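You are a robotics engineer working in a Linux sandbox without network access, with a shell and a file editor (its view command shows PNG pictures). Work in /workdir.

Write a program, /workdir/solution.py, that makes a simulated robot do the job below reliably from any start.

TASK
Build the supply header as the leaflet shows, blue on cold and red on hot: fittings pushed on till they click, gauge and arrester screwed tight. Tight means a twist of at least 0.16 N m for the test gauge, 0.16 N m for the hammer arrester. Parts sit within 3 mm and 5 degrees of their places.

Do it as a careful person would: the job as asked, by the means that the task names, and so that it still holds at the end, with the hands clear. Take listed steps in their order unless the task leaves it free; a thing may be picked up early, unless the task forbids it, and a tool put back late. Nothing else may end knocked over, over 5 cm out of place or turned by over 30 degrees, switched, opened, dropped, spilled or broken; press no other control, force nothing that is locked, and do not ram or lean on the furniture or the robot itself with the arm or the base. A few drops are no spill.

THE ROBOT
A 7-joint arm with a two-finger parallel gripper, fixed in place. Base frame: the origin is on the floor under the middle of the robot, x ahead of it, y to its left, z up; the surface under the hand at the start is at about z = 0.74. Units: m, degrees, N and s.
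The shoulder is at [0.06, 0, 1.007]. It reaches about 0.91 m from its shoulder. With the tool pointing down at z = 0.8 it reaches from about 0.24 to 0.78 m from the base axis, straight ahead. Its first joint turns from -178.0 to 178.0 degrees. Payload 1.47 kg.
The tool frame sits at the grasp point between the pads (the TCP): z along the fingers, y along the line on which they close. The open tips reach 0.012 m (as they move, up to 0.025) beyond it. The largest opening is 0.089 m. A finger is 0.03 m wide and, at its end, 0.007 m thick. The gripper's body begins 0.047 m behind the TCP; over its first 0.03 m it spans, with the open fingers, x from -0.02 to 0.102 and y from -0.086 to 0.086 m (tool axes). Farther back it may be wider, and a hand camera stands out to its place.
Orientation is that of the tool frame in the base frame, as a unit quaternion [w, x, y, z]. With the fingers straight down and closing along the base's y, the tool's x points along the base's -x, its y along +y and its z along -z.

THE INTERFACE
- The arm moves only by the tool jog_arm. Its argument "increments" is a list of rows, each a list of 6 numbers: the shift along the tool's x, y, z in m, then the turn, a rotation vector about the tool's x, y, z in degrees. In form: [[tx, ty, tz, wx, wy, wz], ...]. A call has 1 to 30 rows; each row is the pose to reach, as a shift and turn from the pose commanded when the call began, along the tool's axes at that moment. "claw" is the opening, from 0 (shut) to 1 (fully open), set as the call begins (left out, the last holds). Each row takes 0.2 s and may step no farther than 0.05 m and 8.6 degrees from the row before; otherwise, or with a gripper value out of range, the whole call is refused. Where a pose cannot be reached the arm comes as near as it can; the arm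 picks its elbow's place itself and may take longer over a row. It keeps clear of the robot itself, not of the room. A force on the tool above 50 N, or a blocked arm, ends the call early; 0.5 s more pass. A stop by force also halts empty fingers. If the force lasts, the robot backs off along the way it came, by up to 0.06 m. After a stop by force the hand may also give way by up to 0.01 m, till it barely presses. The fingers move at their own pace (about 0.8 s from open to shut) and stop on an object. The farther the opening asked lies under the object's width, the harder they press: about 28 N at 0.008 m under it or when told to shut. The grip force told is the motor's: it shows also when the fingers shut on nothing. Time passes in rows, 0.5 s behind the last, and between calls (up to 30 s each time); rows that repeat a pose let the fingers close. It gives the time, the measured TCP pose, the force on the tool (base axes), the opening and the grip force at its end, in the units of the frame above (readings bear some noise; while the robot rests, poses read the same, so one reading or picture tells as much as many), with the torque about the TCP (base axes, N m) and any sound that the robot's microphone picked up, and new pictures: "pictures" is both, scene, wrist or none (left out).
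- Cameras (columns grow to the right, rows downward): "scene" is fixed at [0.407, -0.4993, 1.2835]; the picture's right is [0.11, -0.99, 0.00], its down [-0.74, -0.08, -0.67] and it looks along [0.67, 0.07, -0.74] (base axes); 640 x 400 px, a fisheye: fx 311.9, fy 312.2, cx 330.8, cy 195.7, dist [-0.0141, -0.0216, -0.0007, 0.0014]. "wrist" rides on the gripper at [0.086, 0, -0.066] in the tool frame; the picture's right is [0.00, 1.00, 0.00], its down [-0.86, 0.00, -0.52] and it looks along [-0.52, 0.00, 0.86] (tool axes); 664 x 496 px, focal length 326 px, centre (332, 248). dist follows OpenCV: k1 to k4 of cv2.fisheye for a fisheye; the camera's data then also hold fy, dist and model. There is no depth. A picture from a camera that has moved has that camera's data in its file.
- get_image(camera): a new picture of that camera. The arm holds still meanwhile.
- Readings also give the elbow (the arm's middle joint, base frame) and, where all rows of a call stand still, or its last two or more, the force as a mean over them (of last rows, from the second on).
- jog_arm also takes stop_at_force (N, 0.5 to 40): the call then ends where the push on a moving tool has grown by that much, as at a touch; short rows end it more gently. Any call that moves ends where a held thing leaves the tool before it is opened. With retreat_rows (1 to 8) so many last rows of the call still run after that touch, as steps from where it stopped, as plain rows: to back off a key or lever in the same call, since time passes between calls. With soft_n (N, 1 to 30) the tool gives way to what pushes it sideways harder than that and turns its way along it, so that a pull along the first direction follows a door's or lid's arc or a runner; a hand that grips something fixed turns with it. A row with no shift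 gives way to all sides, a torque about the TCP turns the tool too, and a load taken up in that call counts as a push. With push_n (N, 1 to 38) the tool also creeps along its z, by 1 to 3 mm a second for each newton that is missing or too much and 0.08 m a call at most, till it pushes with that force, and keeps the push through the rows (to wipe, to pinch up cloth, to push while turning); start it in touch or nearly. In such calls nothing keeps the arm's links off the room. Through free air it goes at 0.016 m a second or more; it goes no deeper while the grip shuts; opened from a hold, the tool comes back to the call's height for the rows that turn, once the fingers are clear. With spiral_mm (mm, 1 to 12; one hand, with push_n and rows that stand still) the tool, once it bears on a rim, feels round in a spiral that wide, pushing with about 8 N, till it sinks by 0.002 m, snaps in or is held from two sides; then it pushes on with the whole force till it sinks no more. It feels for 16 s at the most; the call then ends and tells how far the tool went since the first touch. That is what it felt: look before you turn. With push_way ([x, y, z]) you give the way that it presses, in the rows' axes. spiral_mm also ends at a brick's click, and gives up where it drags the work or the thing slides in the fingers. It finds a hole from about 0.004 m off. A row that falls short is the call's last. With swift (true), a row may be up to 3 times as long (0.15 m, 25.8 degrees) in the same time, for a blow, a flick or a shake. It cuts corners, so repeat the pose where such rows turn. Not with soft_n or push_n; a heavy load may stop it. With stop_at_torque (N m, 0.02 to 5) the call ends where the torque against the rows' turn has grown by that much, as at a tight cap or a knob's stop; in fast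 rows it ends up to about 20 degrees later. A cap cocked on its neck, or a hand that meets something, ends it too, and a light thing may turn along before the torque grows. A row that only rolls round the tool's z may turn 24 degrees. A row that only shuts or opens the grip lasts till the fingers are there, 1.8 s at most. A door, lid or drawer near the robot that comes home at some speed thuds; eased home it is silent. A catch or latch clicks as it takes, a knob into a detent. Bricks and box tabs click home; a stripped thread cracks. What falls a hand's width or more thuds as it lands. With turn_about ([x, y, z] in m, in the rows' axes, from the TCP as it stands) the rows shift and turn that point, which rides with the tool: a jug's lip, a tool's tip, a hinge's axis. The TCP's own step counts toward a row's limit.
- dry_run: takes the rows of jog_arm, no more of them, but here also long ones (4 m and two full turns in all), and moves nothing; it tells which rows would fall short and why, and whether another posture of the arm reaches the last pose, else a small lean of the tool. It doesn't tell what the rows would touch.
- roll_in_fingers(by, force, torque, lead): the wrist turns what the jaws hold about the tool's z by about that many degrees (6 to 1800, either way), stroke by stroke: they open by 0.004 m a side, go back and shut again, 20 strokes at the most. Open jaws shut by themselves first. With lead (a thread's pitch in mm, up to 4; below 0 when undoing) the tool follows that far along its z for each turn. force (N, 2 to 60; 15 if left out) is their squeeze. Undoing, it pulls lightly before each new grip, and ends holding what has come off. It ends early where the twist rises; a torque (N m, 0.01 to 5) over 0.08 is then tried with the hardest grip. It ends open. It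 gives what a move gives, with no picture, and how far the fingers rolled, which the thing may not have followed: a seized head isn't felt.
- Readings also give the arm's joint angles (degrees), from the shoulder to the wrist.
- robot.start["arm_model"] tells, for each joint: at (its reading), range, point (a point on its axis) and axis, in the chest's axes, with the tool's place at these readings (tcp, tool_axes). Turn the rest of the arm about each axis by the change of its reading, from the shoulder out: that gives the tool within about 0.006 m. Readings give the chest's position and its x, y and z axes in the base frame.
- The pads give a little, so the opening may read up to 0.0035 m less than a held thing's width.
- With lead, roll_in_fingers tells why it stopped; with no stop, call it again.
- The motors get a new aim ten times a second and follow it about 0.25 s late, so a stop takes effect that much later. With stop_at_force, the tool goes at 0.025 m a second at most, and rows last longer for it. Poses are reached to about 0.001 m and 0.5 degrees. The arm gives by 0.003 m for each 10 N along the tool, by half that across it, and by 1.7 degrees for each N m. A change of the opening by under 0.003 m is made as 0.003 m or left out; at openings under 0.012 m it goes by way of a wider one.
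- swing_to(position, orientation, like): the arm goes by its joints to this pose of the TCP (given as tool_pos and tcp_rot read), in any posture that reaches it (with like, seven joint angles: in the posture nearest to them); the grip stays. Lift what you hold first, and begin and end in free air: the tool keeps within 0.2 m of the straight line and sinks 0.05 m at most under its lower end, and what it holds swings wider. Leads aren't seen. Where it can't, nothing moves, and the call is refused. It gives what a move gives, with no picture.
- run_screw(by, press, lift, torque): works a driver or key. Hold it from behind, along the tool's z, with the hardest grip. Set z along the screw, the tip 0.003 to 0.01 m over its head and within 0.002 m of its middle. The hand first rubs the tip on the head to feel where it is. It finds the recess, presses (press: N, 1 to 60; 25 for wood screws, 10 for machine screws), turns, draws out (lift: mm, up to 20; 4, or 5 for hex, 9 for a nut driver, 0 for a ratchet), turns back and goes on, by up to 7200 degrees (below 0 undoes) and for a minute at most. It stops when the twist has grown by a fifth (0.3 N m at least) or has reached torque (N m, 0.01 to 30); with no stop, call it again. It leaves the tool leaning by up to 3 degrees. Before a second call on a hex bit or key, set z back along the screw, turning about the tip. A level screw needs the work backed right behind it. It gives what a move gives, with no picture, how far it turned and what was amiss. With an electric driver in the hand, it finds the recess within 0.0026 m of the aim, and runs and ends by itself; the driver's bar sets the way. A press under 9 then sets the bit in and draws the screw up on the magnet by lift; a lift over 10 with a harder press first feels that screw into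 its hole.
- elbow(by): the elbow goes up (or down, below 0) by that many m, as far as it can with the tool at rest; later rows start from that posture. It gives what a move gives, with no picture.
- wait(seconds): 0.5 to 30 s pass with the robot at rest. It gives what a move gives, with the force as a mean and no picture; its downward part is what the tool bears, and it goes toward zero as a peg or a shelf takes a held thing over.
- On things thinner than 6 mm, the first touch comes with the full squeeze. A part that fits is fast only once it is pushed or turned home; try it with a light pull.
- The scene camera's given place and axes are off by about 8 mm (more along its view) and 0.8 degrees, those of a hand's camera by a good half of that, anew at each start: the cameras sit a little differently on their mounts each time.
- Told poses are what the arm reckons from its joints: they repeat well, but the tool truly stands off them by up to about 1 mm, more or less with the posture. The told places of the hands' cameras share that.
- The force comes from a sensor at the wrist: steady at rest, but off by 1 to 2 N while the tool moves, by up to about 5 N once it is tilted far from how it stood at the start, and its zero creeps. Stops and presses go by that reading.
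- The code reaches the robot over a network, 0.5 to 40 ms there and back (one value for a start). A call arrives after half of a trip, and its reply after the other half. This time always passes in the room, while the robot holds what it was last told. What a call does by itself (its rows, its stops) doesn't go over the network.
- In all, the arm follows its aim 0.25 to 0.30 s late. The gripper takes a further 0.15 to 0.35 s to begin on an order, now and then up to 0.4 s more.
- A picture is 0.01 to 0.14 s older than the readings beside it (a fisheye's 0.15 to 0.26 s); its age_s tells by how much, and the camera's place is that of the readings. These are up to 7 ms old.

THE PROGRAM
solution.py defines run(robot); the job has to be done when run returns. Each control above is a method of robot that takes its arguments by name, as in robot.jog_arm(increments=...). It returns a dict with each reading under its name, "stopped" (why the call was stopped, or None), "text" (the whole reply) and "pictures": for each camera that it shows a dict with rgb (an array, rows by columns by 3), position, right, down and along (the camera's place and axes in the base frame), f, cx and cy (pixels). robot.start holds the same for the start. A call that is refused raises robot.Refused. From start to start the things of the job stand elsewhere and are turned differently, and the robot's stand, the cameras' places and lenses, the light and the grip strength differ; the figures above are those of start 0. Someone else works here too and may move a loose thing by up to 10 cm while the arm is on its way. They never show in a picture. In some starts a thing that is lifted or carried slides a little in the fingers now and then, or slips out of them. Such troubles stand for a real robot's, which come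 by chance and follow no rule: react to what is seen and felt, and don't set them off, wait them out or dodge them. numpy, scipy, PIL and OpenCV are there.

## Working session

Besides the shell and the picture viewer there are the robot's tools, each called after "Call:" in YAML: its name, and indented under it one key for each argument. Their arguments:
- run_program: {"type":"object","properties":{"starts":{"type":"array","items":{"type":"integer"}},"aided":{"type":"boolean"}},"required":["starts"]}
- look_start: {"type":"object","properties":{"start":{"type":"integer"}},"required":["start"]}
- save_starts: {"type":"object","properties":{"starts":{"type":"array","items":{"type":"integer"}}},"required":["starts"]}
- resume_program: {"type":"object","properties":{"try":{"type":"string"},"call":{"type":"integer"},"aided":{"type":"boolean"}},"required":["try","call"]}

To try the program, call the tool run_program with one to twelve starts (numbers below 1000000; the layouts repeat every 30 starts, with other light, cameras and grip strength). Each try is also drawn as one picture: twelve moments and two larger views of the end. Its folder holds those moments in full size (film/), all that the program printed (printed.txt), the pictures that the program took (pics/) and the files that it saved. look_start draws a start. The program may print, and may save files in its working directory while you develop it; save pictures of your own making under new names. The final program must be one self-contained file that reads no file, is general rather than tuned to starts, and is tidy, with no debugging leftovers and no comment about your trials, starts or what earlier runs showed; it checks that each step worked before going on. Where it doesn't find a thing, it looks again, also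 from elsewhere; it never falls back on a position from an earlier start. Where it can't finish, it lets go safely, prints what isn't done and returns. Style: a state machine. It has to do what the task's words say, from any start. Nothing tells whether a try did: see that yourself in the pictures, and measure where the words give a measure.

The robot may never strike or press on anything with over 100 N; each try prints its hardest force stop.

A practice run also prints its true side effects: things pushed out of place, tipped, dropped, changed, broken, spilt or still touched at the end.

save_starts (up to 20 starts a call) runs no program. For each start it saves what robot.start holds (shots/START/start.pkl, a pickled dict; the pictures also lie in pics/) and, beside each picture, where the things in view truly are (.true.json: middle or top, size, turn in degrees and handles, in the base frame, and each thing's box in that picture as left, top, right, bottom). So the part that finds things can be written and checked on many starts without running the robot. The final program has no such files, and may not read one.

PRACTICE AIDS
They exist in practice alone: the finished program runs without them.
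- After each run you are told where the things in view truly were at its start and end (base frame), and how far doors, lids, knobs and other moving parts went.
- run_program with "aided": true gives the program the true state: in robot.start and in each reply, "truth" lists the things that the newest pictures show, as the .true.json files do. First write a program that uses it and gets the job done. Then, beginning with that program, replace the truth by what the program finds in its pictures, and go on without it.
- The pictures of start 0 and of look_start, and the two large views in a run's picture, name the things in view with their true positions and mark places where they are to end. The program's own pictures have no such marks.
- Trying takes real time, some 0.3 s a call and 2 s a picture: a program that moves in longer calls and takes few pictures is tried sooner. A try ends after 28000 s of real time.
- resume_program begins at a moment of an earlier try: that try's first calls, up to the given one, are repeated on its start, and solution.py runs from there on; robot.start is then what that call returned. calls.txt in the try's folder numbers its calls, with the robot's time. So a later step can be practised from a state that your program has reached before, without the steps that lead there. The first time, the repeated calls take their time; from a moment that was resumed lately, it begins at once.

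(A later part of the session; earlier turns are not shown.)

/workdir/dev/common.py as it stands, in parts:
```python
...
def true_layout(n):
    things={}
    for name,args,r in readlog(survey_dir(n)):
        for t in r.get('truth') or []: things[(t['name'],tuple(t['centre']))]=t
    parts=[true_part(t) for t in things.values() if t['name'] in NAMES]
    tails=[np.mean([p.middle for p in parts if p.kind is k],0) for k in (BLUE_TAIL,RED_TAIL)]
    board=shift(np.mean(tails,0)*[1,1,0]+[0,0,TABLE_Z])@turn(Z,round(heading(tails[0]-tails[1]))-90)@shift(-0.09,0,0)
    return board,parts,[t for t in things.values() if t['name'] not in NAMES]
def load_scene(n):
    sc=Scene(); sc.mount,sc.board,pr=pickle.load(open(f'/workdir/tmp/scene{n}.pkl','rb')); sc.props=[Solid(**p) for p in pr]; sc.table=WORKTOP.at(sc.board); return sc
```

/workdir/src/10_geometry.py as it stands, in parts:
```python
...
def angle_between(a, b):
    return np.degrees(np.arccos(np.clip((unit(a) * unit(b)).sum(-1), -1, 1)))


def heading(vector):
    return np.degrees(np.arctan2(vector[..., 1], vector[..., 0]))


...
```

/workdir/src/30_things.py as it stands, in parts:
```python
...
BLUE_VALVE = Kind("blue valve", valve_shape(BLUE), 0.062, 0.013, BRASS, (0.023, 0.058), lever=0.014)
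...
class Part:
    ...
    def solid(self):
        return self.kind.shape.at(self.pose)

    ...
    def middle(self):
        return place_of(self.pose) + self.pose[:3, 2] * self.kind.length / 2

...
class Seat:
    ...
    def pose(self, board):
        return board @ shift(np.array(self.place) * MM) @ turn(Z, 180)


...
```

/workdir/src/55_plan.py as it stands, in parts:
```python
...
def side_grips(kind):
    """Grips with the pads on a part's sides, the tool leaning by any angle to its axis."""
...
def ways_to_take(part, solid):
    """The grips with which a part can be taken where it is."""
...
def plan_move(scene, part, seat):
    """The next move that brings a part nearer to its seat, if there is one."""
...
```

```bash
cd /workdir; cat src/50_kinematics.py src/55_plan.py src/60_arm.py
```

```text
# ---------------------------------------------------------------- the arm's reach and bulk

SHOULDER = np.array([0.06, 0, 1.007])
LINKS = MM * np.array([[0, 0, 0], [0, 0, 293], [52.5, 0, 0], [-77.5, 0, 342.5], [0, 0, 0], [-76, 0, 97], [0, 0, 150]])
LOWEST = np.array([-135, -80, -60, 30, -110, -60, -160])
HIGHEST = np.array([135, 110, 60, 160, 110, 150, 160])
DOWNWARD = turn(X, 180)
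HAND = union(box((-22, 22), (-52, 52), (-80, -47), DARK), box((-40, 40), (-56, 56), (-150, -80), DARK),
             box((-66, -40), (-22, 22), (-150, -92), DARK), box((62, 106), (-25, 25), (-100, -47), DARK),
             box((40, 100), (-15, 15), (-160, -100), DARK), rod(-290, -150, 46, DARK))
HAND_POINTS = HAND.skin(0.02)[0]
FINGER_POINTS = MM * np.concatenate([grid((-15, -7.5, 0, 7.5, 15), (0, 7), (0, -8)),
                                     grid((-15, -5, 5, 15), (0, 10), (-16, -26, -36)),
                                     grid((-15, -5, 5, 15), (2, 18), (-44,)),
                                     grid((-16, -5, 5, 16), (16, 28, 41), (-52,)),
                                     grid((-16, 0, 16), (41,), (-64, -76, -90))])


def finger_points(opening):
    one = FINGER_POINTS + [0, opening / 2, tip_reach(opening)]
    return np.concatenate([one, one * [1, -1, 1]])


def forward(joints):
    """For rows of joint angles in degrees: the tool's poses, and each joint's place and axis."""
    axes, place = np.tile(np.eye(3), (len(joints), 1, 1)), np.tile(SHOULDER, (len(joints), 1))
    places, pivots = [], []
    for i, (link, angle) in enumerate(zip(LINKS, np.radians(joints).T[..., None])):
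        a, b, pivot = (2, 0, 1) if i % 2 else (0, 1, 2)
        places.append(place)
        pivots.append(axes[..., pivot].copy())
        axes[..., a], axes[..., b] = (np.cos(angle) * axes[..., a] + np.sin(angle) * axes[..., b],
                                      np.cos(angle) * axes[..., b] - np.sin(angle) * axes[..., a])
        place = place + axes @ link
    tools = shift(place)
    tools[:, :3, :3] = axes * [-1, -1, 1]
    return tools, np.stack(places, 1), np.stack(pivots, 1)


def solve(tools, near=None):
    """Joint angles for these poses, with the elbow up and the forearm little rolled; NaN if there are none."""
    if near is None:
        joints = np.tile([0.0, 25, 0, 90, 0, 55, 0], (len(tools), 1))
        joints[:, 0] = heading(place_of(tools) - 0.2 * tools[:, :3, 2] - SHOULDER)
        left = np.swapaxes(forward(joints)[0], 1, 2)[:, :3, :3] @ tools[:, :3, :3]
        joints[:, 6] = np.degrees(np.arctan2(left[:, 1, 0] - left[:, 0, 1], left[:, 0, 0] + left[:, 1, 1]))
    else:
        joints = np.tile(near, (len(tools), 1))
    for pull in [1e-3] * 9 + [0] * 6:
        at, places, pivots = forward(joints)
        twist = np.cross(at[:, :3, :3], tools[:, :3, :3], axis=1).sum(2) / 2
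        miss = np.c_[place_of(tools) - place_of(at), 0.2 * twist]
        slopes = np.concatenate([np.cross(pivots, place_of(at)[:, None] - places), 0.2 * pivots], 2)
        easing = pull * np.array([0, 0, 1, 0, 0.3, 0, 0])
        step = np.linalg.solve(slopes @ np.swapaxes(slopes, 1, 2) + np.diag(easing + 2e-5),
                               slopes @ miss[..., None] - (easing * np.radians(joints))[..., None])[..., 0]
        joints = joints + np.degrees(step / np.maximum(1, abs(step).max(1, keepdims=True) / 0.4))
        joints[:, 3] = np.maximum(joints[:, 3], LOWEST[3])
    joints[:, 6] = wrapped(joints[:, 6])
    joints[(norm(miss) > 0.5 * MM) | (joints < LOWEST).any(1) | (joints > HIGHEST).any(1)] = np.nan
    return joints


def strain(joints):
    """How awkward a posture is: the arm nearly stretched, or the wrist twisted far."""
    return (np.maximum(55 - joints[:, 3], 0) / 25 + abs(joints[:, 4]) / 200
            + abs(joints[:, 6]) / 1500 + np.maximum(abs(joints[:, 6]) - 125, 0) / 100)


def arm_gap(solid, joints, limit):
    """The room between the solid and the hand's body, wrist and forearm."""
    tools, places, _ = forward(joints)
    forearm = places[:, 4:5] + np.linspace(0, 1, 7)[:, None] * (places[:, 3:4] - places[:, 4:5])
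    return np.minimum(solid.distance(carry(tools, HAND_POINTS), limit).min(1),
                      solid.distance(forearm, limit + 0.06).min(1) - 0.06)


def swept(start, end, shift_step, turn_step):
    """Postures on the straight way through joint space, no farther apart than these steps."""
    tools = forward(np.linspace(start, end, 25))[0]
    shifts = norm(np.diff(place_of(tools), axis=0)).max() * 24
    turns = np.degrees(Rotation.from_matrix((inverse(tools[:-1]) @ tools[1:])[:, :3, :3]).magnitude().max()) * 24
    return np.linspace(start, end, 2 + int(max(shifts / shift_step, turns / turn_step)))


def raised(joints):
    """This posture, and others ever higher over it and nearer to the robot."""
    tool = forward(joints[None])[0][0]
    inward = unit((SHOULDER - place_of(tool)) * [1, 1, 0])
    lifts = np.array([up * Z + back * up * inward for up in (0.04, 0.08, 0.13, 0.2) for back in (0, 0.7)])
    postures = np.vstack([joints, solve(shift(lifts) @ tool, joints), [joints[0], -10, 0, 105, 0, 80, joints[6]]])
    return postures[np.isfinite(postures[:, 0])]


def route(solid, start, goal, points):
    """Postures from start to goal between which the arm and these points of the tool stay clear of
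    the solid, and high enough for a part that has been put in their way; None if there are none."""
    ends = place_of(forward(np.array([start, goal]))[0])

    def gaps(joints):
        placed = carry(forward(joints)[0], points)
        return np.c_[np.minimum(solid.distance(placed).min(1), arm_gap(solid, joints, 0.04)),
                     placed[..., 2].min(1) - TABLE_Z - 0.06]

    def clear(first, second):
        if (first.tobytes(), second.tobytes()) not in checked:
            joints = swept(first, second, 0.015, 7)
            away = norm(place_of(forward(joints)[0])[:, None] - ends)
            needed = (at_ends - 0.25 * abs(at_ends) - MM + 0.25 * away[..., None]).min(1)
            checked[first.tobytes(), second.tobytes()] = (gaps(joints) >= np.minimum(needed, 0.028)).all()
        return checked[first.tobytes(), second.tobytes()]

    at_ends, checked = gaps(np.array([start, goal])), {}
    ways = [np.array([start, out, back, goal]) for out in raised(start) for back in raised(goal)]
    for way in sorted(ways, key=lambda way: norm(np.diff(way, axis=0)).sum()):
        if clear(way[0], way[1]) and clear(way[2], way[3]) and clear(way[1], way[2]):
            return way
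    return None


# ---------------------------------------------------------------- choosing grips

SLACK = 0.012        # how much wider than a part the jaws open to take it or let it go
STAND_OFF = 0.07     # how far back from a grip the hand looks at the part
SPINS = turn(Z, np.arange(0, 360, 15.0))


@dataclass
class Grips:
    """Poses of the tool in a part's frame, with the width between the pads and what speaks against each."""
    pose: np.ndarray
    width: np.ndarray
    cost: np.ndarray

    def only(self, which):
        return Grips(self.pose[which], self.width[which], self.cost[which])


@cache
def side_grips(kind):
    """Grips with the pads on a part's sides, the tool leaning by any angle to its axis."""
    low, high = kind.span
    side, tilt, height, depth = grid((0, 90, 180, 270) if kind.lever else (0,), np.arange(-165, 181, 15),
                                     np.arange(low + 0.002, high + 0.008, 0.008), (0.010, 0.005, 0)).T
    lever = kind.lever * (side % 180 > 0)
    width = 2 * kind.radius + lever
    poses = (shift(np.c_[lever / 2, 0 * lever, height]) @ turn(Z, side) @ turn(Y, tilt) @ DOWNWARD
             @ shift(np.outer(depth - tip_reach(width), Z)))
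    heights = np.arange(low, high, MM)
    x, _, z = np.moveaxis(carry(inverse(poses), np.outer(heights, Z)), -1, 0)
    on_pad = (abs(x) < 0.0145) & (abs(z - tip_reach(width)[:, None] + 0.018) < 0.018)
    held = on_pad.sum(1) * MM
    middle = (on_pad * heights).sum(1) * MM / np.maximum(held, MM)
    cost = 0.6 * np.maximum(1 - held / min(high - low, 0.026), 0) + 3 * middle
    cost += 8 * abs(middle - kind.length / 2) * abs(np.sin(np.radians(tilt)))
    fits = (held > 0.008) & (kind.shape.distance(carry(poses, HAND_POINTS)).min(1) > 0.008)
    fits &= carry(inverse(poses), kind.skin[0])[..., 2].min(1) > -0.038
    return Grips(poses, width, cost).only(fits & ((abs(tilt) % 180 > 0) | (depth > 0.008)))


def end_grips(kind):
    """Grips with the pads on a part's two ends."""
    poses = shift(0, 0, kind.length / 2) @ all_products(SPINS, turn(X, [90, -90]))
    poses = all_products(poses, shift(np.outer(np.array([0.008, 0.003, -0.002]) - tip_reach(kind.length), Z)))
    grips = Grips(poses, np.full(len(poses), kind.length), np.tile([0.8, 0.9, 1.1], len(poses) // 3))
    return grips.only(grips.width + SLACK < FULL_OPENING)


def lean(tools):
    return angle_between(tools[..., :3, 2], -Z)


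def rate_tools(tools, widths, solid, slack=SLACK):
    """What speaks against having the hand at each of these poses round a part; inf where it can't be."""
    costs, widths = np.full(len(tools), np.inf), np.broadcast_to(widths, len(tools))
    for width in np.unique(widths):
        points = finger_points(width + slack) + (tip_reach(width) - tip_reach(width + slack)) * Z
        some = np.flatnonzero((widths == width) & (lean(tools) < 76))
        some = some[carry(tools[some], points)[..., 2].min(1, initial=9) > TABLE_Z + 1.8 * MM]
        joints = solve(tools[some])
        some, joints = some[np.isfinite(joints[:, 0])], joints[np.isfinite(joints[:, 0])]
        backed = solve(tools[some] @ shift(0, 0, -STAND_OFF))
        some, joints, backed = (a[np.isfinite(backed[:, 0])] for a in (some, joints, backed))
        fingers_gap = solid.only(solid.colour != GREY).distance(carry(tools[some], points), 0.012).min(1)
        body_gap = arm_gap(solid, joints, 0.025)
        cost = np.maximum(strain(joints), strain(backed)) + (1 - fingers_gap / 0.012) ** 2 + (1 - body_gap / 0.025) ** 2
        costs[some] = np.where((fingers_gap > 1.5 * MM) & (body_gap > 0.005), cost, np.inf)
    return costs


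def ways_to_take(part, solid):
    """The grips with which a part can be taken where it is."""
    grips = side_grips(part.kind)
    spins = SPINS if not part.kind.lever else turn(Z, [0.0] if part.tilt < 45 else [0.0, -11, 11])
    poses = spins @ grips.pose[:, None]
    tools = part.pose @ poses
    costs = rate_tools(tools.reshape(-1, 4, 4), np.repeat(grips.width, len(spins)), solid).reshape(poses.shape[:2])
    costs += (lean(tools) / 90) ** 2 + 2 * abs(tools[..., 2, 1])
    costs[abs(tools[..., 2, 1]) > 0.3] = np.inf
    grips = Grips(poses[np.arange(len(poses)), costs.argmin(1)], grips.width, grips.cost + costs.min(1))
    if not np.isfinite(grips.cost).any() and 45 < part.tilt < 135:
        grips = end_grips(part.kind)
        grips.cost += rate_tools(part.pose @ grips.pose, grips.width, solid)
    return grips.only(np.isfinite(grips.cost))


@dataclass
class Move:
    """To take a part with this grip and bring it to this pose, on its seat or on the table."""
    part: Part
    grip: np.ndarray
    width: float
    target: np.ndarray
    mounts: bool


def best_move(part, grips, targets, solid, mounts=False, most_lean=76):
    tools = (targets[:, None] @ grips.pose).reshape(-1, 4, 4)
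    target, grip = grid(range(len(targets)), range(len(grips.cost))).astype(int).T
    costs = grips.cost[grip] + (lean(tools) / (35 if mounts else 70)) ** 2
    order = np.argsort(costs)
    order = order[lean(tools[order]) <= most_lean]
    best, least = None, np.inf
    for some in np.array_split(order, 1 + len(order) // 300):
        if len(some) and costs[some[0]] < least:
            total = costs[some] + rate_tools(tools[some], grips.width[grip[some]], solid)
            if total.min() < least:
                best, least = some[total.argmin()], total.min()
    if best is None:
        return None
    return Move(part, grips.pose[grip[best]], grips.width[grip[best]], targets[target[best]], mounts)


def free_spots(scene, part):
    """Clear places in easy reach for putting a part down, the best first."""
    spots = carry(scene.board, grid(np.arange(-0.28, 0.0, 0.02), np.arange(-0.5, 0.51, 0.02), [0]))
    spots = spots[abs(norm((spots - SHOULDER)[:, :2]) - 0.48) < 0.14]
    solid = scene.solid(part)
    solid = solid.only(place_of(solid.frame)[:, 2] > TABLE_Z)
    room = solid.distance(spots + 0.02 * Z, 0.12)
    merit = room - 0.12 * norm(spots - part.middle) - 0.2 * abs(norm((spots - SHOULDER)[:, :2]) - 0.5)
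    merit[room < 0.05] = -np.inf
    for _ in range(4):
        if np.isfinite(merit.max()):
            spot = spots[merit.argmax()]
            merit[norm(spots - spot) < 0.1] = -np.inf
            yield spot * [1, 1, 0]


def plan_shift(scene, part, grips):
    """A move that stands a part up in easy reach or, failing that, lays it with its top to the robot."""
    solid, (standing, *lying, _) = scene.solid(part), part.kind.resting_poses()
    for stands in (True, False):
        for spot in free_spots(scene, part):
            targets = shift(spot) @ (SPINS @ standing[0] if stands else np.concatenate(lying))
            if not stands:
                targets = targets[angle_between(targets[:, :3, 2], (SHOULDER - spot) * [1, 1, 0]) < 50]
            move = best_move(part, grips, targets, solid)
            if move:
                return move
    return None


def plan_move(scene, part, seat):
    """The next move that brings a part nearer to its seat, if there is one."""
    kind, solid = part.kind, scene.solid(part)
    grips = ways_to_take(part, solid)
    if seat and part.tilt < 10:
        near = norm((part.middle - SHOULDER)[:2]) < 0.63
        most_lean = 1 if kind.lead else 61 if near or kind.radius < 0.01 else 31
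        targets = seat.pose(scene.board) @ (SPINS[:1] if kind.lever else SPINS)
        move = best_move(part, grips, targets, solid, True, most_lean)
        if move:
            return move
    return plan_shift(scene, part, grips) if len(grips.cost) else None


def gets_walled_in(scene, part):
    """Whether the header will be in the way of taking this part by the time that it is needed."""
    last = max(i for i, seat in enumerate(SEATS) if seat.kind is part.kind)
    header = [seat.kind.shape.at(seat.pose(scene.board)) for seat in SEATS[:last]]
    return ways_to_take(part, union(scene.fixtures(), *header)).cost.min(initial=np.inf) > 2.5


def fingertip_pose(top, solid):
    """The tool's pose for pressing on a part's top with the shut fingers' tips, or their edge."""
    tilts = np.array([0, 10, -10, 20, -20, 30, -30])
    touches = turn(X, tilts) @ shift(np.c_[0 * tilts, 0.007 * np.sign(tilts), np.full(7, tip_reach(0))]) @ DOWNWARD
    tools = shift(top) @ all_products(SPINS, touches)
    costs = rate_tools(shift(0, 0, 0.015) @ tools, 0, solid, 0) + (lean(tools) / 20) ** 2
    return tools[costs.argmin()] if np.isfinite(costs.min()) else None


# ---------------------------------------------------------------- moving

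class Setback(Exception):
    """A step didn't go as planned."""


class Arm:
    """The robot's controls in terms of poses in the base frame."""

    def __init__(self, robot):
        self.robot = robot
        self.note(robot.start)

    def note(self, reply):
        self.reply, self.opening = reply, reply["opening"]
        self.joints, self.force = np.array(reply["joint angles"]), np.array(reply["wrist_force"])
        self.tool = shift(reply["tool_pos"])
        self.tool[:3, :3] = Rotation.from_quat(np.roll(reply["tcp_rot"], -1)).as_matrix()
        return reply

    def jog(self, rows, may_stop=False, **options):
        reply = self.note(self.robot.jog_arm(increments=np.asarray(rows, float).tolist(), **options))
        if reply["stopped"] and not may_stop:
            raise Setback(reply["stopped"])
        return reply

    def stay(self, rows=1, **options):
        return self.jog(np.zeros((rows, 6)), **options)

    def set_opening(self, opening):
        self.stay(claw=float(np.clip(opening / FULL_OPENING, 0, 1)))

    def glide(self, tool, pace=0.025, **options):
        """Goes straight to a pose that is near."""
        step = step_of(inverse(self.tool) @ tool)
        count = int(np.clip(np.ceil(max(norm(step[:3]) / pace, norm(step[3:]) / 6)), 1, 30))
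        return self.jog(np.linspace(np.zeros(6), step, count + 1)[1:], **options)

    def settle(self, tool):
        """Goes straight to a pose and takes up what is left of the way."""
        for _ in range(3):
            left = step_of(inverse(self.tool) @ tool)
            if norm(left[:3]) < 0.3 * MM and norm(left[3:]) < 0.3:
                break
            self.glide(tool)

    def follow(self, tools):
        while len(tools):
            rows = np.array([step_of(step) for step in inverse(self.tool) @ tools[:30]])
            count = np.argmax(np.r_[norm(rows[:, 3:]), 180] > 140)
            self.jog(rows[:count])
            tools = tools[count:]

    def swing(self, tool):
        """Goes by the joints to a pose high over the table, in the posture that the plans assume."""
        quaternion = np.roll(Rotation.from_matrix(tool[:3, :3]).as_quat(), 1)
        self.note(self.robot.swing_to(position=place_of(tool).tolist(), orientation=quaternion.tolist(),
                                      like=solve(tool[None])[0].tolist()))

    def travel(self, tool, solid, load=np.zeros((0, 3))):
        """Goes to a pose by a way that keeps the arm and the points of its load clear of the solid."""
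        goal = solve(tool[None])[0]
        points = np.concatenate([finger_points(self.opening), load])
        way = route(solid, self.joints, goal, points) if np.isfinite(goal[0]) else None
        if way is None:
            raise Setback("there is no free way")
        for start, end in zip(way, way[1:]):
            if (start != end).any():
                self.follow(forward(swept(start, end, 0.035, 6)[1:])[0])
        self.settle(tool)
```

```bash
cd /workdir; cat dev/common.py dev/hook.py dev/t7.py dev/x_survey.py dev/t4.py
```

```text
import sys,glob,pickle,json,time,types
import numpy as np, cv2
np.set_printoptions(precision=4,suppress=True,linewidth=170)
sys.path.insert(0,'/workdir')
src=''.join(open(f).read() for f in sorted(glob.glob('/workdir/src/*.py')))
S=types.ModuleType('S'); sys.modules['S']=S; exec(compile(src,'solution.py','exec'),S.__dict__)
globals().update({k:v for k,v in S.__dict__.items() if not k.startswith('__')})
PAL=np.array([(110,110,110),(0,0,0),(255,255,255),(0,220,255),(40,120,255),(0,0,220),(255,60,0),(120,160,190),(255,0,255)],'u1')
def loadp(f): return pickle.load(open(f,'rb'))['pictures']['wrist']
def tiles(ims,cols,out,scale=1):
    ims=[cv2.resize(i,None,fx=scale,fy=scale,interpolation=cv2.INTER_AREA if scale<1 else cv2.INTER_CUBIC) for i in ims]
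    h=max(i.shape[0] for i in ims); w=max(i.shape[1] for i in ims)
    ims=[cv2.copyMakeBorder(i,0,h-i.shape[0],0,w-i.shape[1],0) for i in ims]
    while len(ims)%cols: ims.append(ims[0]*0)
    cv2.imwrite(out,np.vstack([np.hstack(ims[i:i+cols]) for i in range(0,len(ims),cols)]))
def lying(c,yaw,L,r,lever=0):
    P=shift(c[0],c[1],TABLE_Z+r)@turn(Z,yaw)@turn(X,90)@shift(0,0,-L/2)
    return P@turn(Z,-11)@shift(-lever,0,0)@shift(0,0,0) if not lever else shift(-lever*np.cos(np.radians(yaw)),-lever*np.sin(np.radians(yaw)),0)@P@turn(Z,-11)
def pic(p,mount=np.eye(4),around=None,opening=0.0887):
    cam=np.eye(4); cam[:3]=np.array([p['right'],p['down'],p['along'],p['position']]).T
    return Picture(p,cam@inverse(CAMERA),opening,mount,TABLE if around is None else around)
def overlay(P,solid,camera=None):
    im=np.ascontiguousarray(P.rgb[...,::-1].astype('u1')); old=P.camera
    if camera is not None: P.camera=camera
    P.fans={}; lab=P.render(solid,1)[0]; P.camera=old; P.fans={}
    im[cv2.morphologyEx((lab+1).astype('u1'),cv2.MORPH_GRADIENT,np.ones((2,2)))>0]=(0,255,0); return im
def classes(P): return PAL[P.chances.argmax(0)]
def readlog(d):
    out=[]; f=open(d+'/log.pkl','rb')
    while True:
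        try: out.append(pickle.load(f))
        except EOFError: return out
def decode(reply):
    r=dict(reply); r['pictures']={k:{**v,'rgb':cv2.imdecode(v['rgb'],1)} for k,v in reply['pictures'].items()}; return r
def shots_of(d):
    L=readlog(d); out=[]; last=L[0][2]
    for name,args,r in L[1:]:
        if isinstance(r,dict):
            if 'tool_pos' in r: last=r
            if 'wrist' in r['pictures']:
                T=shift(last['tool_pos']); T[:3,:3]=Rotation.from_quat(np.roll(last['tcp_rot'],-1)).as_matrix()
                out.append((decode(r)['pictures']['wrist'],T,last['opening'],r.get('truth')))
    return out
def survey_dir(n): return f'/workdir/runs/{12+n//10:03d}_start{n}'
NAMES={'brass end cap':END_CAP,'test gauge':TEST_GAUGE,'hammer arrester':HAMMER_ARRESTER,'blue shut-off valve':BLUE_VALVE,'red shut-off valve':RED_VALVE,'blue pipe tail':BLUE_TAIL,'red pipe tail':RED_TAIL}
def true_part(t):
    k=NAMES[t['name']]; c=t['centre']
    if t['tilt']>60: return Part(k,lying(c,t['yaw'],k.length,k.radius,k.lever/2))
    return Part(k,shift(c)@turn(Z,t['yaw']-90)@shift(-k.lever/2,0,-k.length/2))
def true_layout(n):
    things={}
    for name,args,r in readlog(survey_dir(n)):
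        for t in r.get('truth') or []: things[(t['name'],tuple(t['centre']))]=t
    parts=[true_part(t) for t in things.values() if t['name'] in NAMES]
    tails=[np.mean([p.middle for p in parts if p.kind is k],0) for k in (BLUE_TAIL,RED_TAIL)]
    board=shift(np.mean(tails,0)*[1,1,0]+[0,0,TABLE_Z])@turn(Z,round(heading(tails[0]-tails[1]))-90)@shift(-0.09,0,0)
    return board,parts,[t for t in things.values() if t['name'] not in NAMES]
def load_scene(n):
    sc=Scene(); sc.mount,sc.board,pr=pickle.load(open(f'/workdir/tmp/scene{n}.pkl','rb')); sc.props=[Solid(**p) for p in pr]; sc.table=WORKTOP.at(sc.board); return sc


# ---- dev hook (not in the final program)
import pickle as _pickle, time as _time


class _Logged:
    def __init__(self, robot):
        self._robot, self._file, self.Refused, self.start = robot, open("log.pkl", "wb"), robot.Refused, robot.start
        self.count = 0
        self._save("start", {}, robot.start)

    def _save(self, name, args, reply):
        if isinstance(reply, dict):
            reply = dict(reply)
            reply["pictures"] = {k: {**v, "rgb": cv2.imencode(".png", np.asarray(v["rgb"]), [cv2.IMWRITE_PNG_COMPRESSION, 1])[1]}
                                 for k, v in (reply.get("pictures") or {}).items()}
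        _pickle.dump((name, args, reply), self._file)
        self._file.flush()

    def __getattr__(self, name):
        def call(**args):
            self.count += 1
            try:
                reply = getattr(self._robot, name)(**args)
            except self.Refused as error:
                self._save(name, args, str(error))
                raise
            self._save(name, args, reply)
            return reply
        return call


_run = run


def run(robot):
    _run(_Logged(robot))
from common import *
N=[int(a) for a in sys.argv[1:]] or range(30)
AB={END_CAP:'c',TEST_GAUGE:'G',HAMMER_ARRESTER:'A',BLUE_VALVE:'v',RED_VALVE:'v',BLUE_TAIL:'t',RED_TAIL:'t'}
def go(q,tool,solid,pts):
    g=solve(tool[None])[0]; w=route(solid,q,g,pts) if np.isfinite(g[0]) else None
    if w is None: out.append('NOROUTE')
    return g if np.isfinite(g[0]) else q
def do(m):
    global q
    T=m.part.pose@m.grip; T2=m.target@m.grip
    go(q,T@shift(0,0,-STAND_OFF),sc.solid(),finger_points(m.width+SLACK)); sc.loose.remove(m.part)
    q=solve((shift(0,0,0.04)@T)[None])[0]
    if not np.isfinite(q[0]): out.append('NOLIFT'); q=solve(T[None])[0]
    go(q,shift(0,0,0.035)@T2,sc.solid(),np.r_[finger_points(m.width),carry(inverse(m.grip),m.part.kind.skin[0])])
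    q=solve((T2@shift(0,0,-STAND_OFF))[None])[0]
    new=Part(m.part.kind,m.target); (sc.mounted if m.mounts else sc.loose).append(new)
    out.append(f"{AB[new.kind]}{lean(T):.0f}{'e' if abs(m.grip[2,1])>0.9 else ''}{'>' if m.mounts else '^' if new.tilt<10 else '_'}{lean(T2):.0f}")
    if m.mounts and not new.kind.lead:
        P=fingertip_pose(new.middle+new.kind.length/2*Z,sc.solid())
        if P is None: out.append('NOPRESS')
        else:
            q=go(q,shift(0,0,0.015)@P,sc.solid(),finger_points(0))
            if lean(P)>1: out[-1]+=f'p{lean(P):.0f}'
    return new
for n in N:
    sc=load_scene(n); sc.loose=true_layout(n)[1]; out=[]; t0=time.time(); q=np.array([0,-10,0,105,0,80,0.])
    for p in list(sc.loose):
        if gets_walled_in(sc,p):
            out.append('PARK'); m=plan_move(sc,p,None)
            if m: do(m)
            else: out.append('FAIL '+p.kind.name+str(p.middle.round(3)))
    for seat in SEATS:
        for k in range(4):
            m=None
            for p in sorted([p for p in sc.loose if p.kind is seat.kind],key=lambda p:(p.tilt>10,norm(p.middle-place_of(seat.pose(sc.board))))):
                m=plan_move(sc,p,seat)
                if m: break
            if not m: out.append('FAIL '+p.kind.name+str(p.middle.round(3))); sc.mounted.append(Part(seat.kind,seat.pose(sc.board))); break
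            do(m)
            if m.mounts: break
        else: out.append('LOOP')
    print(n,round(time.time()-t0),*out,flush=True)
def view(azimuth, out, height, tilt, spin=0):
    return shift(SHOULDER * [1, 1, 0]) @ turn(Z, azimuth) @ shift(out, 0, height) @ turn(Y, -tilt) @ DOWNWARD @ turn(Z, spin)


def run(robot):
    np.set_printoptions(precision=1, suppress=True)
    arm = Arm(robot)
    arm.swing(view(-75, 0.56, 1.08, 31))
    things = {}
    for az in (-75, -45, -15, 15, 45, 75):
        arm.travel(view(az, 0.56, 1.08, 31), TABLE)
        for t in robot.get_image(camera="wrist")["truth"]:
            things[tuple(t["centre"])] = t
    tails = [np.mean([t["centre"] for t in things.values() if t["name"] == c + " pipe tail"], 0) for c in ("blue", "red")]
    board = shift(np.mean(tails, 0) * [1, 1, 0] + [0, 0, TABLE_Z]) @ turn(Z, heading(tails[0] - tails[1]) - 90) @ shift(-0.09, 0, 0)
    for yaw in (125, 45, -45, -125):
        az = heading(place_of(board) - SHOULDER)
        tool = shift(place_of(board) + [0, 0, 0.25]) @ turn(Z, az) @ turn(Y, -12) @ turn(Z, yaw) @ DOWNWARD
        tool = shift(-0.25 * np.tan(np.radians(12)) * np.r_[np.cos(np.radians(az)), np.sin(np.radians(az)), 0]) @ tool @ shift(0.06, 0, 0)
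        arm.travel(tool, TABLE)
        robot.get_image(camera="wrist")
    leaf = view(az, norm((place_of(board) - SHOULDER)[:2]) + 0.1, 1.0, 70)
    arm.travel(leaf, TABLE)
    robot.get_image(camera="wrist")
from common import *
N=[int(a) for a in sys.argv[1:]] or range(30)
def cmp(parts,found):
    out=[]; used=set(); worst=[0,0]
    for p in parts:
        f=min(found,key=lambda f:norm(f.middle-p.middle)) if found else None
        d=norm(f.middle-p.middle) if f else 9
        if d>0.02: out.append(f'MISS {p.kind.name} {p.middle.round(2)}'); continue
        used.add(f); a=angle_between(f.pose[:3,2],p.pose[:3,2]); l=angle_between(f.pose[:3,0],p.pose[:3,0]) if p.kind.lever else 0
        if f.kind is not p.kind or a>12 or l>15 or d>0.007: out.append(f'BAD {p.kind.name} {p.middle.round(2)} as {f.kind.name} d{d*1000:.0f} a{a:.0f} l{l:.0f}')
        else: worst=np.maximum(worst,[d*1000,max(a,l)])
    out+=[f'EXTRA {f.kind.name} {f.middle.round(2)} t{f.tilt:.0f} {np.round(f.score,2)}' for f in found if f not in used]
    return np.round(worst,1),np.round(np.min([f.score for f in used],0),2),out
if __name__=='__main__':
  for n in N:
    board,parts,oth=true_layout(n); sh=shots_of(survey_dir(n)); sc=Scene(); T=[time.time()]
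    mk=lambda i:Picture(*sh[i][:3],sc.mount,sc.fixtures())
    for i in (2,3,1,4,0,5):
        if sc.find_board(mk(i)): break
    e0=step_of(inverse(board)@sc.board); T.append(time.time())
    az=heading(place_of(board)-SHOULDER); ok=sc.calibrate([mk(i) for i in range(10) if i>5 or abs(-75+30*i-az)<50]); e=step_of(inverse(board)@sc.board); T.append(time.time())
    az=heading(place_of(board)-SHOULDER); Ps=[mk(i) for i in range(10) if i>5 or abs(-75+30*i-az)<62]
    ok2=sc.find_props(Ps); T.append(time.time())
    racks=[(step_of(inverse(board)@r.frame[0])[[0,1,5]]*[1000,1000,1]).round() for r in sc.props[1:]]
    lf=[t for t in oth if t['name']=='leaflet']
    L=sc.props[0].frame[0] if sc.props else np.eye(4); le=(np.round((place_of(L)-lf[0]['centre'])[:2]*1000),round(wrapped(heading(L[:3,1])-180-lf[0]['yaw']))) if lf else ''
    found=sc.update(Ps); T.append(time.time())
    print(n,ok,ok2,(e[[0,1,5]]*[1000,1000,1]).round(1),*racks,*le,np.diff(T).round(1),*cmp(parts,found),flush=True)
    pickle.dump((sc.mount,sc.board,[vars(p) for p in sc.props]),open(f'/workdir/tmp/scene{n}.pkl','wb'))
```

View /workdir/start0/pics/000_scene.png

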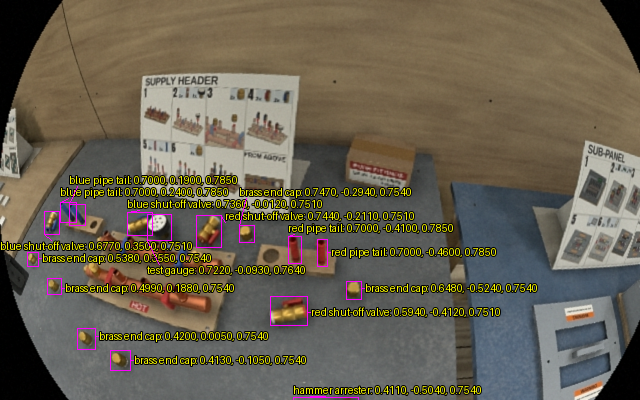

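```bash
cd /workdir/dev; export OMP_NUM_THREADS=1 OPENBLAS_NUM_THREADS=1; cat > t8.py <<'E'
from common import *
sc=load_scene(0); sc.loose=true_layout(0)[1]
for p in sc.loose: print(p.kind.name,p.middle.round(3),round(p.tilt),round(heading(p.pose[:3,2])))
p=[p for p in sc.loose if p.kind is BLUE_VALVE][0]
for k in range(3):
    g=ways_to_take(p,sc.solid(p)); T=p.pose@g.pose
    print(len(g.cost),np.unique(angle_between(g.pose[:,:3,2],-Z).round()),np.unique(g.width))
    m=plan_move(sc,p,None); sc.loose.remove(p); p=Part(p.kind,m.target); sc.loose.append(p); print(p.middle,p.tilt,heading(p.pose[:3,2]),m.width)
g=side_grips(BLUE_VALVE)
for P,w,c in zip(g.pose,g.width,g.cost):
    if abs(angle_between(P[:3,2],-Z)-45)<20: print(P[:3,3]*1000,P[:3,2],P[:3,1],w,round(c,2))
E
python t8.py | head -120
```

```text
blue valve [ 0.73  -0.016  0.753] 90 -60
blue tail [0.7   0.24  0.785] 0 0
end cap [0.42  0.005 0.754] 0 0
blue valve [0.675 0.357 0.753] 90 -163
blue tail [0.7   0.19  0.785] 0 0
end cap [0.499 0.188 0.754] 0 0
end cap [0.538 0.355 0.754] 0 0
test gauge [ 0.722 -0.093  0.764] 0 0
red valve [ 0.746 -0.204  0.753] 90 166
red tail [ 0.7   -0.46   0.785] 0 0
end cap [ 0.413 -0.105  0.754] 0 0
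red valve [ 0.587 -0.415  0.753] 90 -69
red tail [ 0.7   -0.41   0.785] 0 0
end cap [ 0.648 -0.524  0.754] 0 0
end cap [ 0.747 -0.294  0.754] 0 0
hammer arrester [ 0.411 -0.504  0.754] 90 -50
34 [ 90. 105. 120.] [0.04]
[ 0.4095 -0.3295  0.753 ] 89.99999999999999 135.0 0.04
35 [ 60.  75.  90. 105. 120.] [0.04]
[ 0.4095 -0.3295  0.753 ] 89.99999999999999 135.0 0.04
35 [ 60.  75.  90. 105. 120.] [0.04]
[ 0.4095 -0.3295  0.753 ] 89.99999999999999 135.0 0.04
[-12.8642   0.      32.4272] [ 0.866 -0.    -0.5  ] [-0. -1.  0.] 0.026 0.26
[-17.1944   0.      34.9272] [ 0.866 -0.    -0.5  ] [-0. -1.  0.] 0.026 0.26
[-21.5245   0.      37.4272] [ 0.866 -0.    -0.5  ] [-0. -1.  0.] 0.026 0.35
[-12.8642   0.      40.4272] [ 0.866 -0.    -0.5  ] [-0. -1.  0.] 0.026 0.14
[-17.1944   0.      42.9272] [ 0.866 -0.    -0.5  ] [-0. -1.  0.] 0.026 0.15
[-21.5245   0.      45.4272] [ 0.866 -0.    -0.5  ] [-0. -1.  0.] 0.026 0.43
[-12.8642   0.      48.4272] [ 0.866 -0.    -0.5  ] [-0. -1.  0.] 0.026 0.19
[-17.1944   0.      50.9272] [ 0.866 -0.    -0.5  ] [-0. -1.  0.] 0.026 0.23
[-21.5245   0.      53.4272] [ 0.866 -0.    -0.5  ] [-0. -1.  0.] 0.026 0.48
[-12.8642   0.      56.4272] [ 0.866 -0.    -0.5  ] [-0. -1.  0.] 0.026 0.26
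[-17.1944   0.      58.9272] [ 0.866 -0.    -0.5  ] [-0. -1.  0.] 0.026 0.45
[-21.5245   0.      61.4272] [ 0.866 -0.    -0.5  ] [-0. -1.  0.] 0.026 0.7
[-12.8642   0.      64.4272] [ 0.866 -0.    -0.5  ] [-0. -1.  0.] 0.026 0.48
[-17.1944   0.      66.9272] [ 0.866 -0.    -0.5  ] [-0. -1.  0.] 0.026 0.65
[-12.8642   0.      72.4272] [ 0.866 -0.    -0.5  ] [-0. -1.  0.] 0.026 0.7
[-10.5036   0.      35.5036] [ 0.7071 -0.     -0.7071] [-0. -1.  0.] 0.026 0.19
[-14.0391   0.      39.0391] [ 0.7071 -0.     -0.7071] [-0. -1.  0.] 0.026 0.19
[-17.5747   0.      42.5747] [ 0.7071 -0.     -0.7071] [-0. -1.  0.] 0.026 0.27
[-10.5036   0.      43.5036] [ 0.7071 -0.     -0.7071] [-0. -1.  0.] 0.026 0.15
[-14.0391   0.      47.0391] [ 0.7071 -0.     -0.7071] [-0. -1.  0.] 0.026 0.17
[-17.5747   0.      50.5747] [ 0.7071 -0.     -0.7071] [-0. -1.  0.] 0.026 0.31
[-10.5036   0.      51.5036] [ 0.7071 -0.     -0.7071] [-0. -1.  0.] 0.026 0.19
[-14.0391   0.      55.0391] [ 0.7071 -0.     -0.7071] [-0. -1.  0.] 0.026 0.26
[-17.5747   0.      58.5747] [ 0.7071 -0.     -0.7071] [-0. -1.  0.] 0.026 0.46
[-10.5036   0.      59.5036] [ 0.7071 -0.     -0.7071] [-0. -1.  0.] 0.026 0.29
[-14.0391   0.      63.0391] [ 0.7071 -0.     -0.7071] [-0. -1.  0.] 0.026 0.48
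[-17.5747   0.      66.5747] [ 0.7071 -0.     -0.7071] [-0. -1.  0.] 0.026 0.68
[-10.5036   0.      67.5036] [ 0.7071 -0.     -0.7071] [-0. -1.  0.] 0.026 0.51
[-7.4272  0.     37.8642] [ 0.5   -0.    -0.866] [-0. -1.  0.] 0.026 0.14
[-9.9272  0.     42.1944] [ 0.5   -0.    -0.866] [-0. -1.  0.] 0.026 0.14
[-12.4272   0.      46.5245] [ 0.5   -0.    -0.866] [-0. -1.  0.] 0.026 0.15
[-7.4272  0.     45.8642] [ 0.5   -0.    -0.866] [-0. -1.  0.] 0.026 0.16
[-9.9272  0.     50.1944] [ 0.5   -0.    -0.866] [-0. -1.  0.] 0.026 0.17
[-12.4272   0.      54.5245] [ 0.5   -0.    -0.866] [-0. -1.  0.] 0.026 0.24
[-7.4272  0.     53.8642] [ 0.5   -0.    -0.866] [-0. -1.  0.] 0.026 0.18
[-9.9272  0.     58.1944] [ 0.5   -0.    -0.866] [-0. -1.  0.] 0.026 0.29
[-12.4272   0.      62.5245] [ 0.5   -0.    -0.866] [-0. -1.  0.] 0.026 0.43
[-7.4272  0.     61.8642] [ 0.5   -0.    -0.866] [-0. -1.  0.] 0.026 0.35
[-9.9272  0.     66.1944] [ 0.5   -0.    -0.866] [-0. -1.  0.] 0.026 0.51
[-12.4272   0.      70.5245] [ 0.5   -0.    -0.866] [-0. -1.  0.] 0.026 0.64
[-7.4272  0.     69.8642] [ 0.5   -0.    -0.866] [-0. -1.  0.] 0.026 0.56
[ 7.4272  0.     37.8642] [-0.5   -0.    -0.866] [ 0. -1.  0.] 0.026 0.14
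[ 9.9272  0.     42.1944] [-0.5   -0.    -0.866] [ 0. -1.  0.] 0.026 0.14
[12.4272  0.     46.5245] [-0.5   -0.    -0.866] [ 0. -1.  0.] 0.026 0.15
[ 7.4272  0.     45.8642] [-0.5   -0.    -0.866] [ 0. -1.  0.] 0.026 0.16
[ 9.9272  0.     50.1944] [-0.5   -0.    -0.866] [ 0. -1.  0.] 0.026 0.17
[12.4272  0.     54.5245] [-0.5   -0.    -0.866] [ 0. -1.  0.] 0.026 0.24
[ 7.4272  0.     53.8642] [-0.5   -0.    -0.866] [ 0. -1.  0.] 0.026 0.18
[ 9.9272  0.     58.1944] [-0.5   -0.    -0.866] [ 0. -1.  0.] 0.026 0.29
[12.4272  0.     62.5245] [-0.5   -0.    -0.866] [ 0. -1.  0.] 0.026 0.43
[ 7.4272  0.     61.8642] [-0.5   -0.    -0.866] [ 0. -1.  0.] 0.026 0.35
[ 9.9272  0.     66.1944] [-0.5   -0.    -0.866] [ 0. -1.  0.] 0.026 0.51
[12.4272  0.     70.5245] [-0.5   -0.    -0.866] [ 0. -1.  0.] 0.026 0.64
[ 7.4272  0.     69.8642] [-0.5   -0.    -0.866] [ 0. -1.  0.] 0.026 0.56
[10.5036  0.     35.5036] [-0.7071 -0.     -0.7071] [ 0. -1.  0.] 0.026 0.19
[14.0391  0.     39.0391] [-0.7071 -0.     -0.7071] [ 0. -1.  0.] 0.026 0.19
[17.5747  0.     42.5747] [-0.7071 -0.     -0.7071] [ 0. -1.  0.] 0.026 0.27
[10.5036  0.     43.5036] [-0.7071 -0.     -0.7071] [ 0. -1.  0.] 0.026 0.15
[14.0391  0.     47.0391] [-0.7071 -0.     -0.7071] [ 0. -1.  0.] 0.026 0.17
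[17.5747  0.     50.5747] [-0.7071 -0.     -0.7071] [ 0. -1.  0.] 0.026 0.31
[10.5036  0.     51.5036] [-0.7071 -0.     -0.7071] [ 0. -1.  0.] 0.026 0.19
[14.0391  0.     55.0391] [-0.7071 -0.     -0.7071] [ 0. -1.  0.] 0.026 0.26
[17.5747  0.     58.5747] [-0.7071 -0.     -0.7071] [ 0. -1.  0.] 0.026 0.46
[10.5036  0.     59.5036] [-0.7071 -0.     -0.7071] [ 0. -1.  0.] 0.026 0.29
[14.0391  0.     63.0391] [-0.7071 -0.     -0.7071] [ 0. -1.  0.] 0.026 0.48
[17.5747  0.     66.5747] [-0.7071 -0.     -0.7071] [ 0. -1.  0.] 0.026 0.68
[10.5036  0.     67.5036] [-0.7071 -0.     -0.7071] [ 0. -1.  0.] 0.026 0.51
[12.8642  0.     32.4272] [-0.866 -0.    -0.5  ] [ 0. -1.  0.] 0.026 0.26
[17.1944  0.     34.9272] [-0.866 -0.    -0.5  ] [ 0. -1.  0.] 0.026 0.26
[21.5245  0.     37.4272] [-0.866 -0.    -0.5  ] [ 0. -1.  0.] 0.026 0.35
[12.8642  0.     40.4272] [-0.866 -0.    -0.5  ] [ 0. -1.  0.] 0.026 0.14
[17.1944  0.     42.9272] [-0.866 -0.    -0.5  ] [ 0. -1.  0.] 0.026 0.15
[21.5245  0.     45.4272] [-0.866 -0.    -0.5  ] [ 0. -1.  0.] 0.026 0.43
[12.8642  0.     48.4272] [-0.866 -0.    -0.5  ] [ 0. -1.  0.] 0.026 0.19
[17.1944  0.     50.9272] [-0.866 -0.    -0.5  ] [ 0. -1.  0.] 0.026 0.23
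[21.5245  0.     53.4272] [-0.866 -0.    -0.5  ] [ 0. -1.  0.] 0.026 0.48
[12.8642  0.     56.4272] [-0.866 -0.    -0.5  ] [ 0. -1.  0.] 0.026 0.26
[17.1944  0.     58.9272] [-0.866 -0.    -0.5  ] [ 0. -1.  0.] 0.026 0.45
[21.5245  0.     61.4272] [-0.866 -0.    -0.5  ] [ 0. -1.  0.] 0.026 0.7
[12.8642  0.     64.4272] [-0.866 -0.    -0.5  ] [ 0. -1.  0.] 0.026 0.48
[17.1944  0.     66.9272] [-0.866 -0.    -0.5  ] [ 0. -1.  0.] 0.026 0.65
[12.8642  0.     72.4272] [-0.866 -0.    -0.5  ] [ 0. -1.  0.] 0.026 0.7
[  7.     -12.028   31.9444] [ 0.     0.866 -0.5  ] [ 1. -0.  0.] 0.04 0.26
[  7.     -16.3582  34.4444] [ 0.     0.866 -0.5  ] [ 1. -0.  0.] 0.04 0.26
[  7.     -20.6883  36.9444] [ 0.     0.866 -0.5  ] [ 1. -0.  0.] 0.04 0.35
[  7.     -12.028   39.9444] [ 0.     0.866 -0.5  ] [ 1. -0.  0.] 0.04 0.14
[  7.     -16.3582  42.4444] [ 0.     0.866 -0.5  ] [ 1. -0.  0.] 0.04 0.15
[  7.     -20.6883  44.9444] [ 0.     0.866 -0.5  ] [ 1. -0.  0.] 0.04 0.43
[  7.     -12.028   47.9444] [ 0.     0.866 -0.5  ] [ 1. -0.  0.] 0.04 0.19
[  7.     -16.3582  50.4444] [ 0.     0.866 -0.5  ] [ 1. -0.  0.] 0.04 0.23
[  7.     -20.6883  52.9444] [ 0.     0.866 -0.5  ] [ 1. -0.  0.] 0.04 0.48
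[  7.     -12.028   55.9444] [ 0.     0.866 -0.5  ] [ 1. -0.  0.] 0.04 0.26
[  7.     -16.3582  58.4444] [ 0.     0.866 -0.5  ] [ 1. -0.  0.] 0.04 0.45
[  7.     -20.6883  60.9444] [ 0.     0.866 -0.5  ] [ 1. -0.  0.] 0.04 0.7
[  7.     -12.028   63.9444] [ 0.     0.866 -0.5  ] [ 1. -0.  0.] 0.04 0.48
[  7.     -16.3582  66.4444] [ 0.     0.866 -0.5  ] [ 1. -0.  0.] 0.04 0.65
[  7.     -12.028   71.9444] [ 0.     0.866 -0.5  ] [ 1. -0.  0.] 0.04 0.7
[ 7.     -9.8208 34.8208] [ 0.      0.7071 -0.7071] [ 1. -0.  0.] 0.04 0.19Traceback (most recent call last):
  File "/workdir/dev/t8.py", line 11, in <module>
    if abs(angle_between(P[:3,2],-Z)-45)<20: print(P[:3,3]*1000,P[:3,2],P[:3,1],w,round(c,2))
                                             ~~~~~^^^^^^^^^^^^^^^^^^^^^^^^^^^^^^^^^^^^^^^^^^^
BrokenPipeError: [Errno 32] Broken pipe
```

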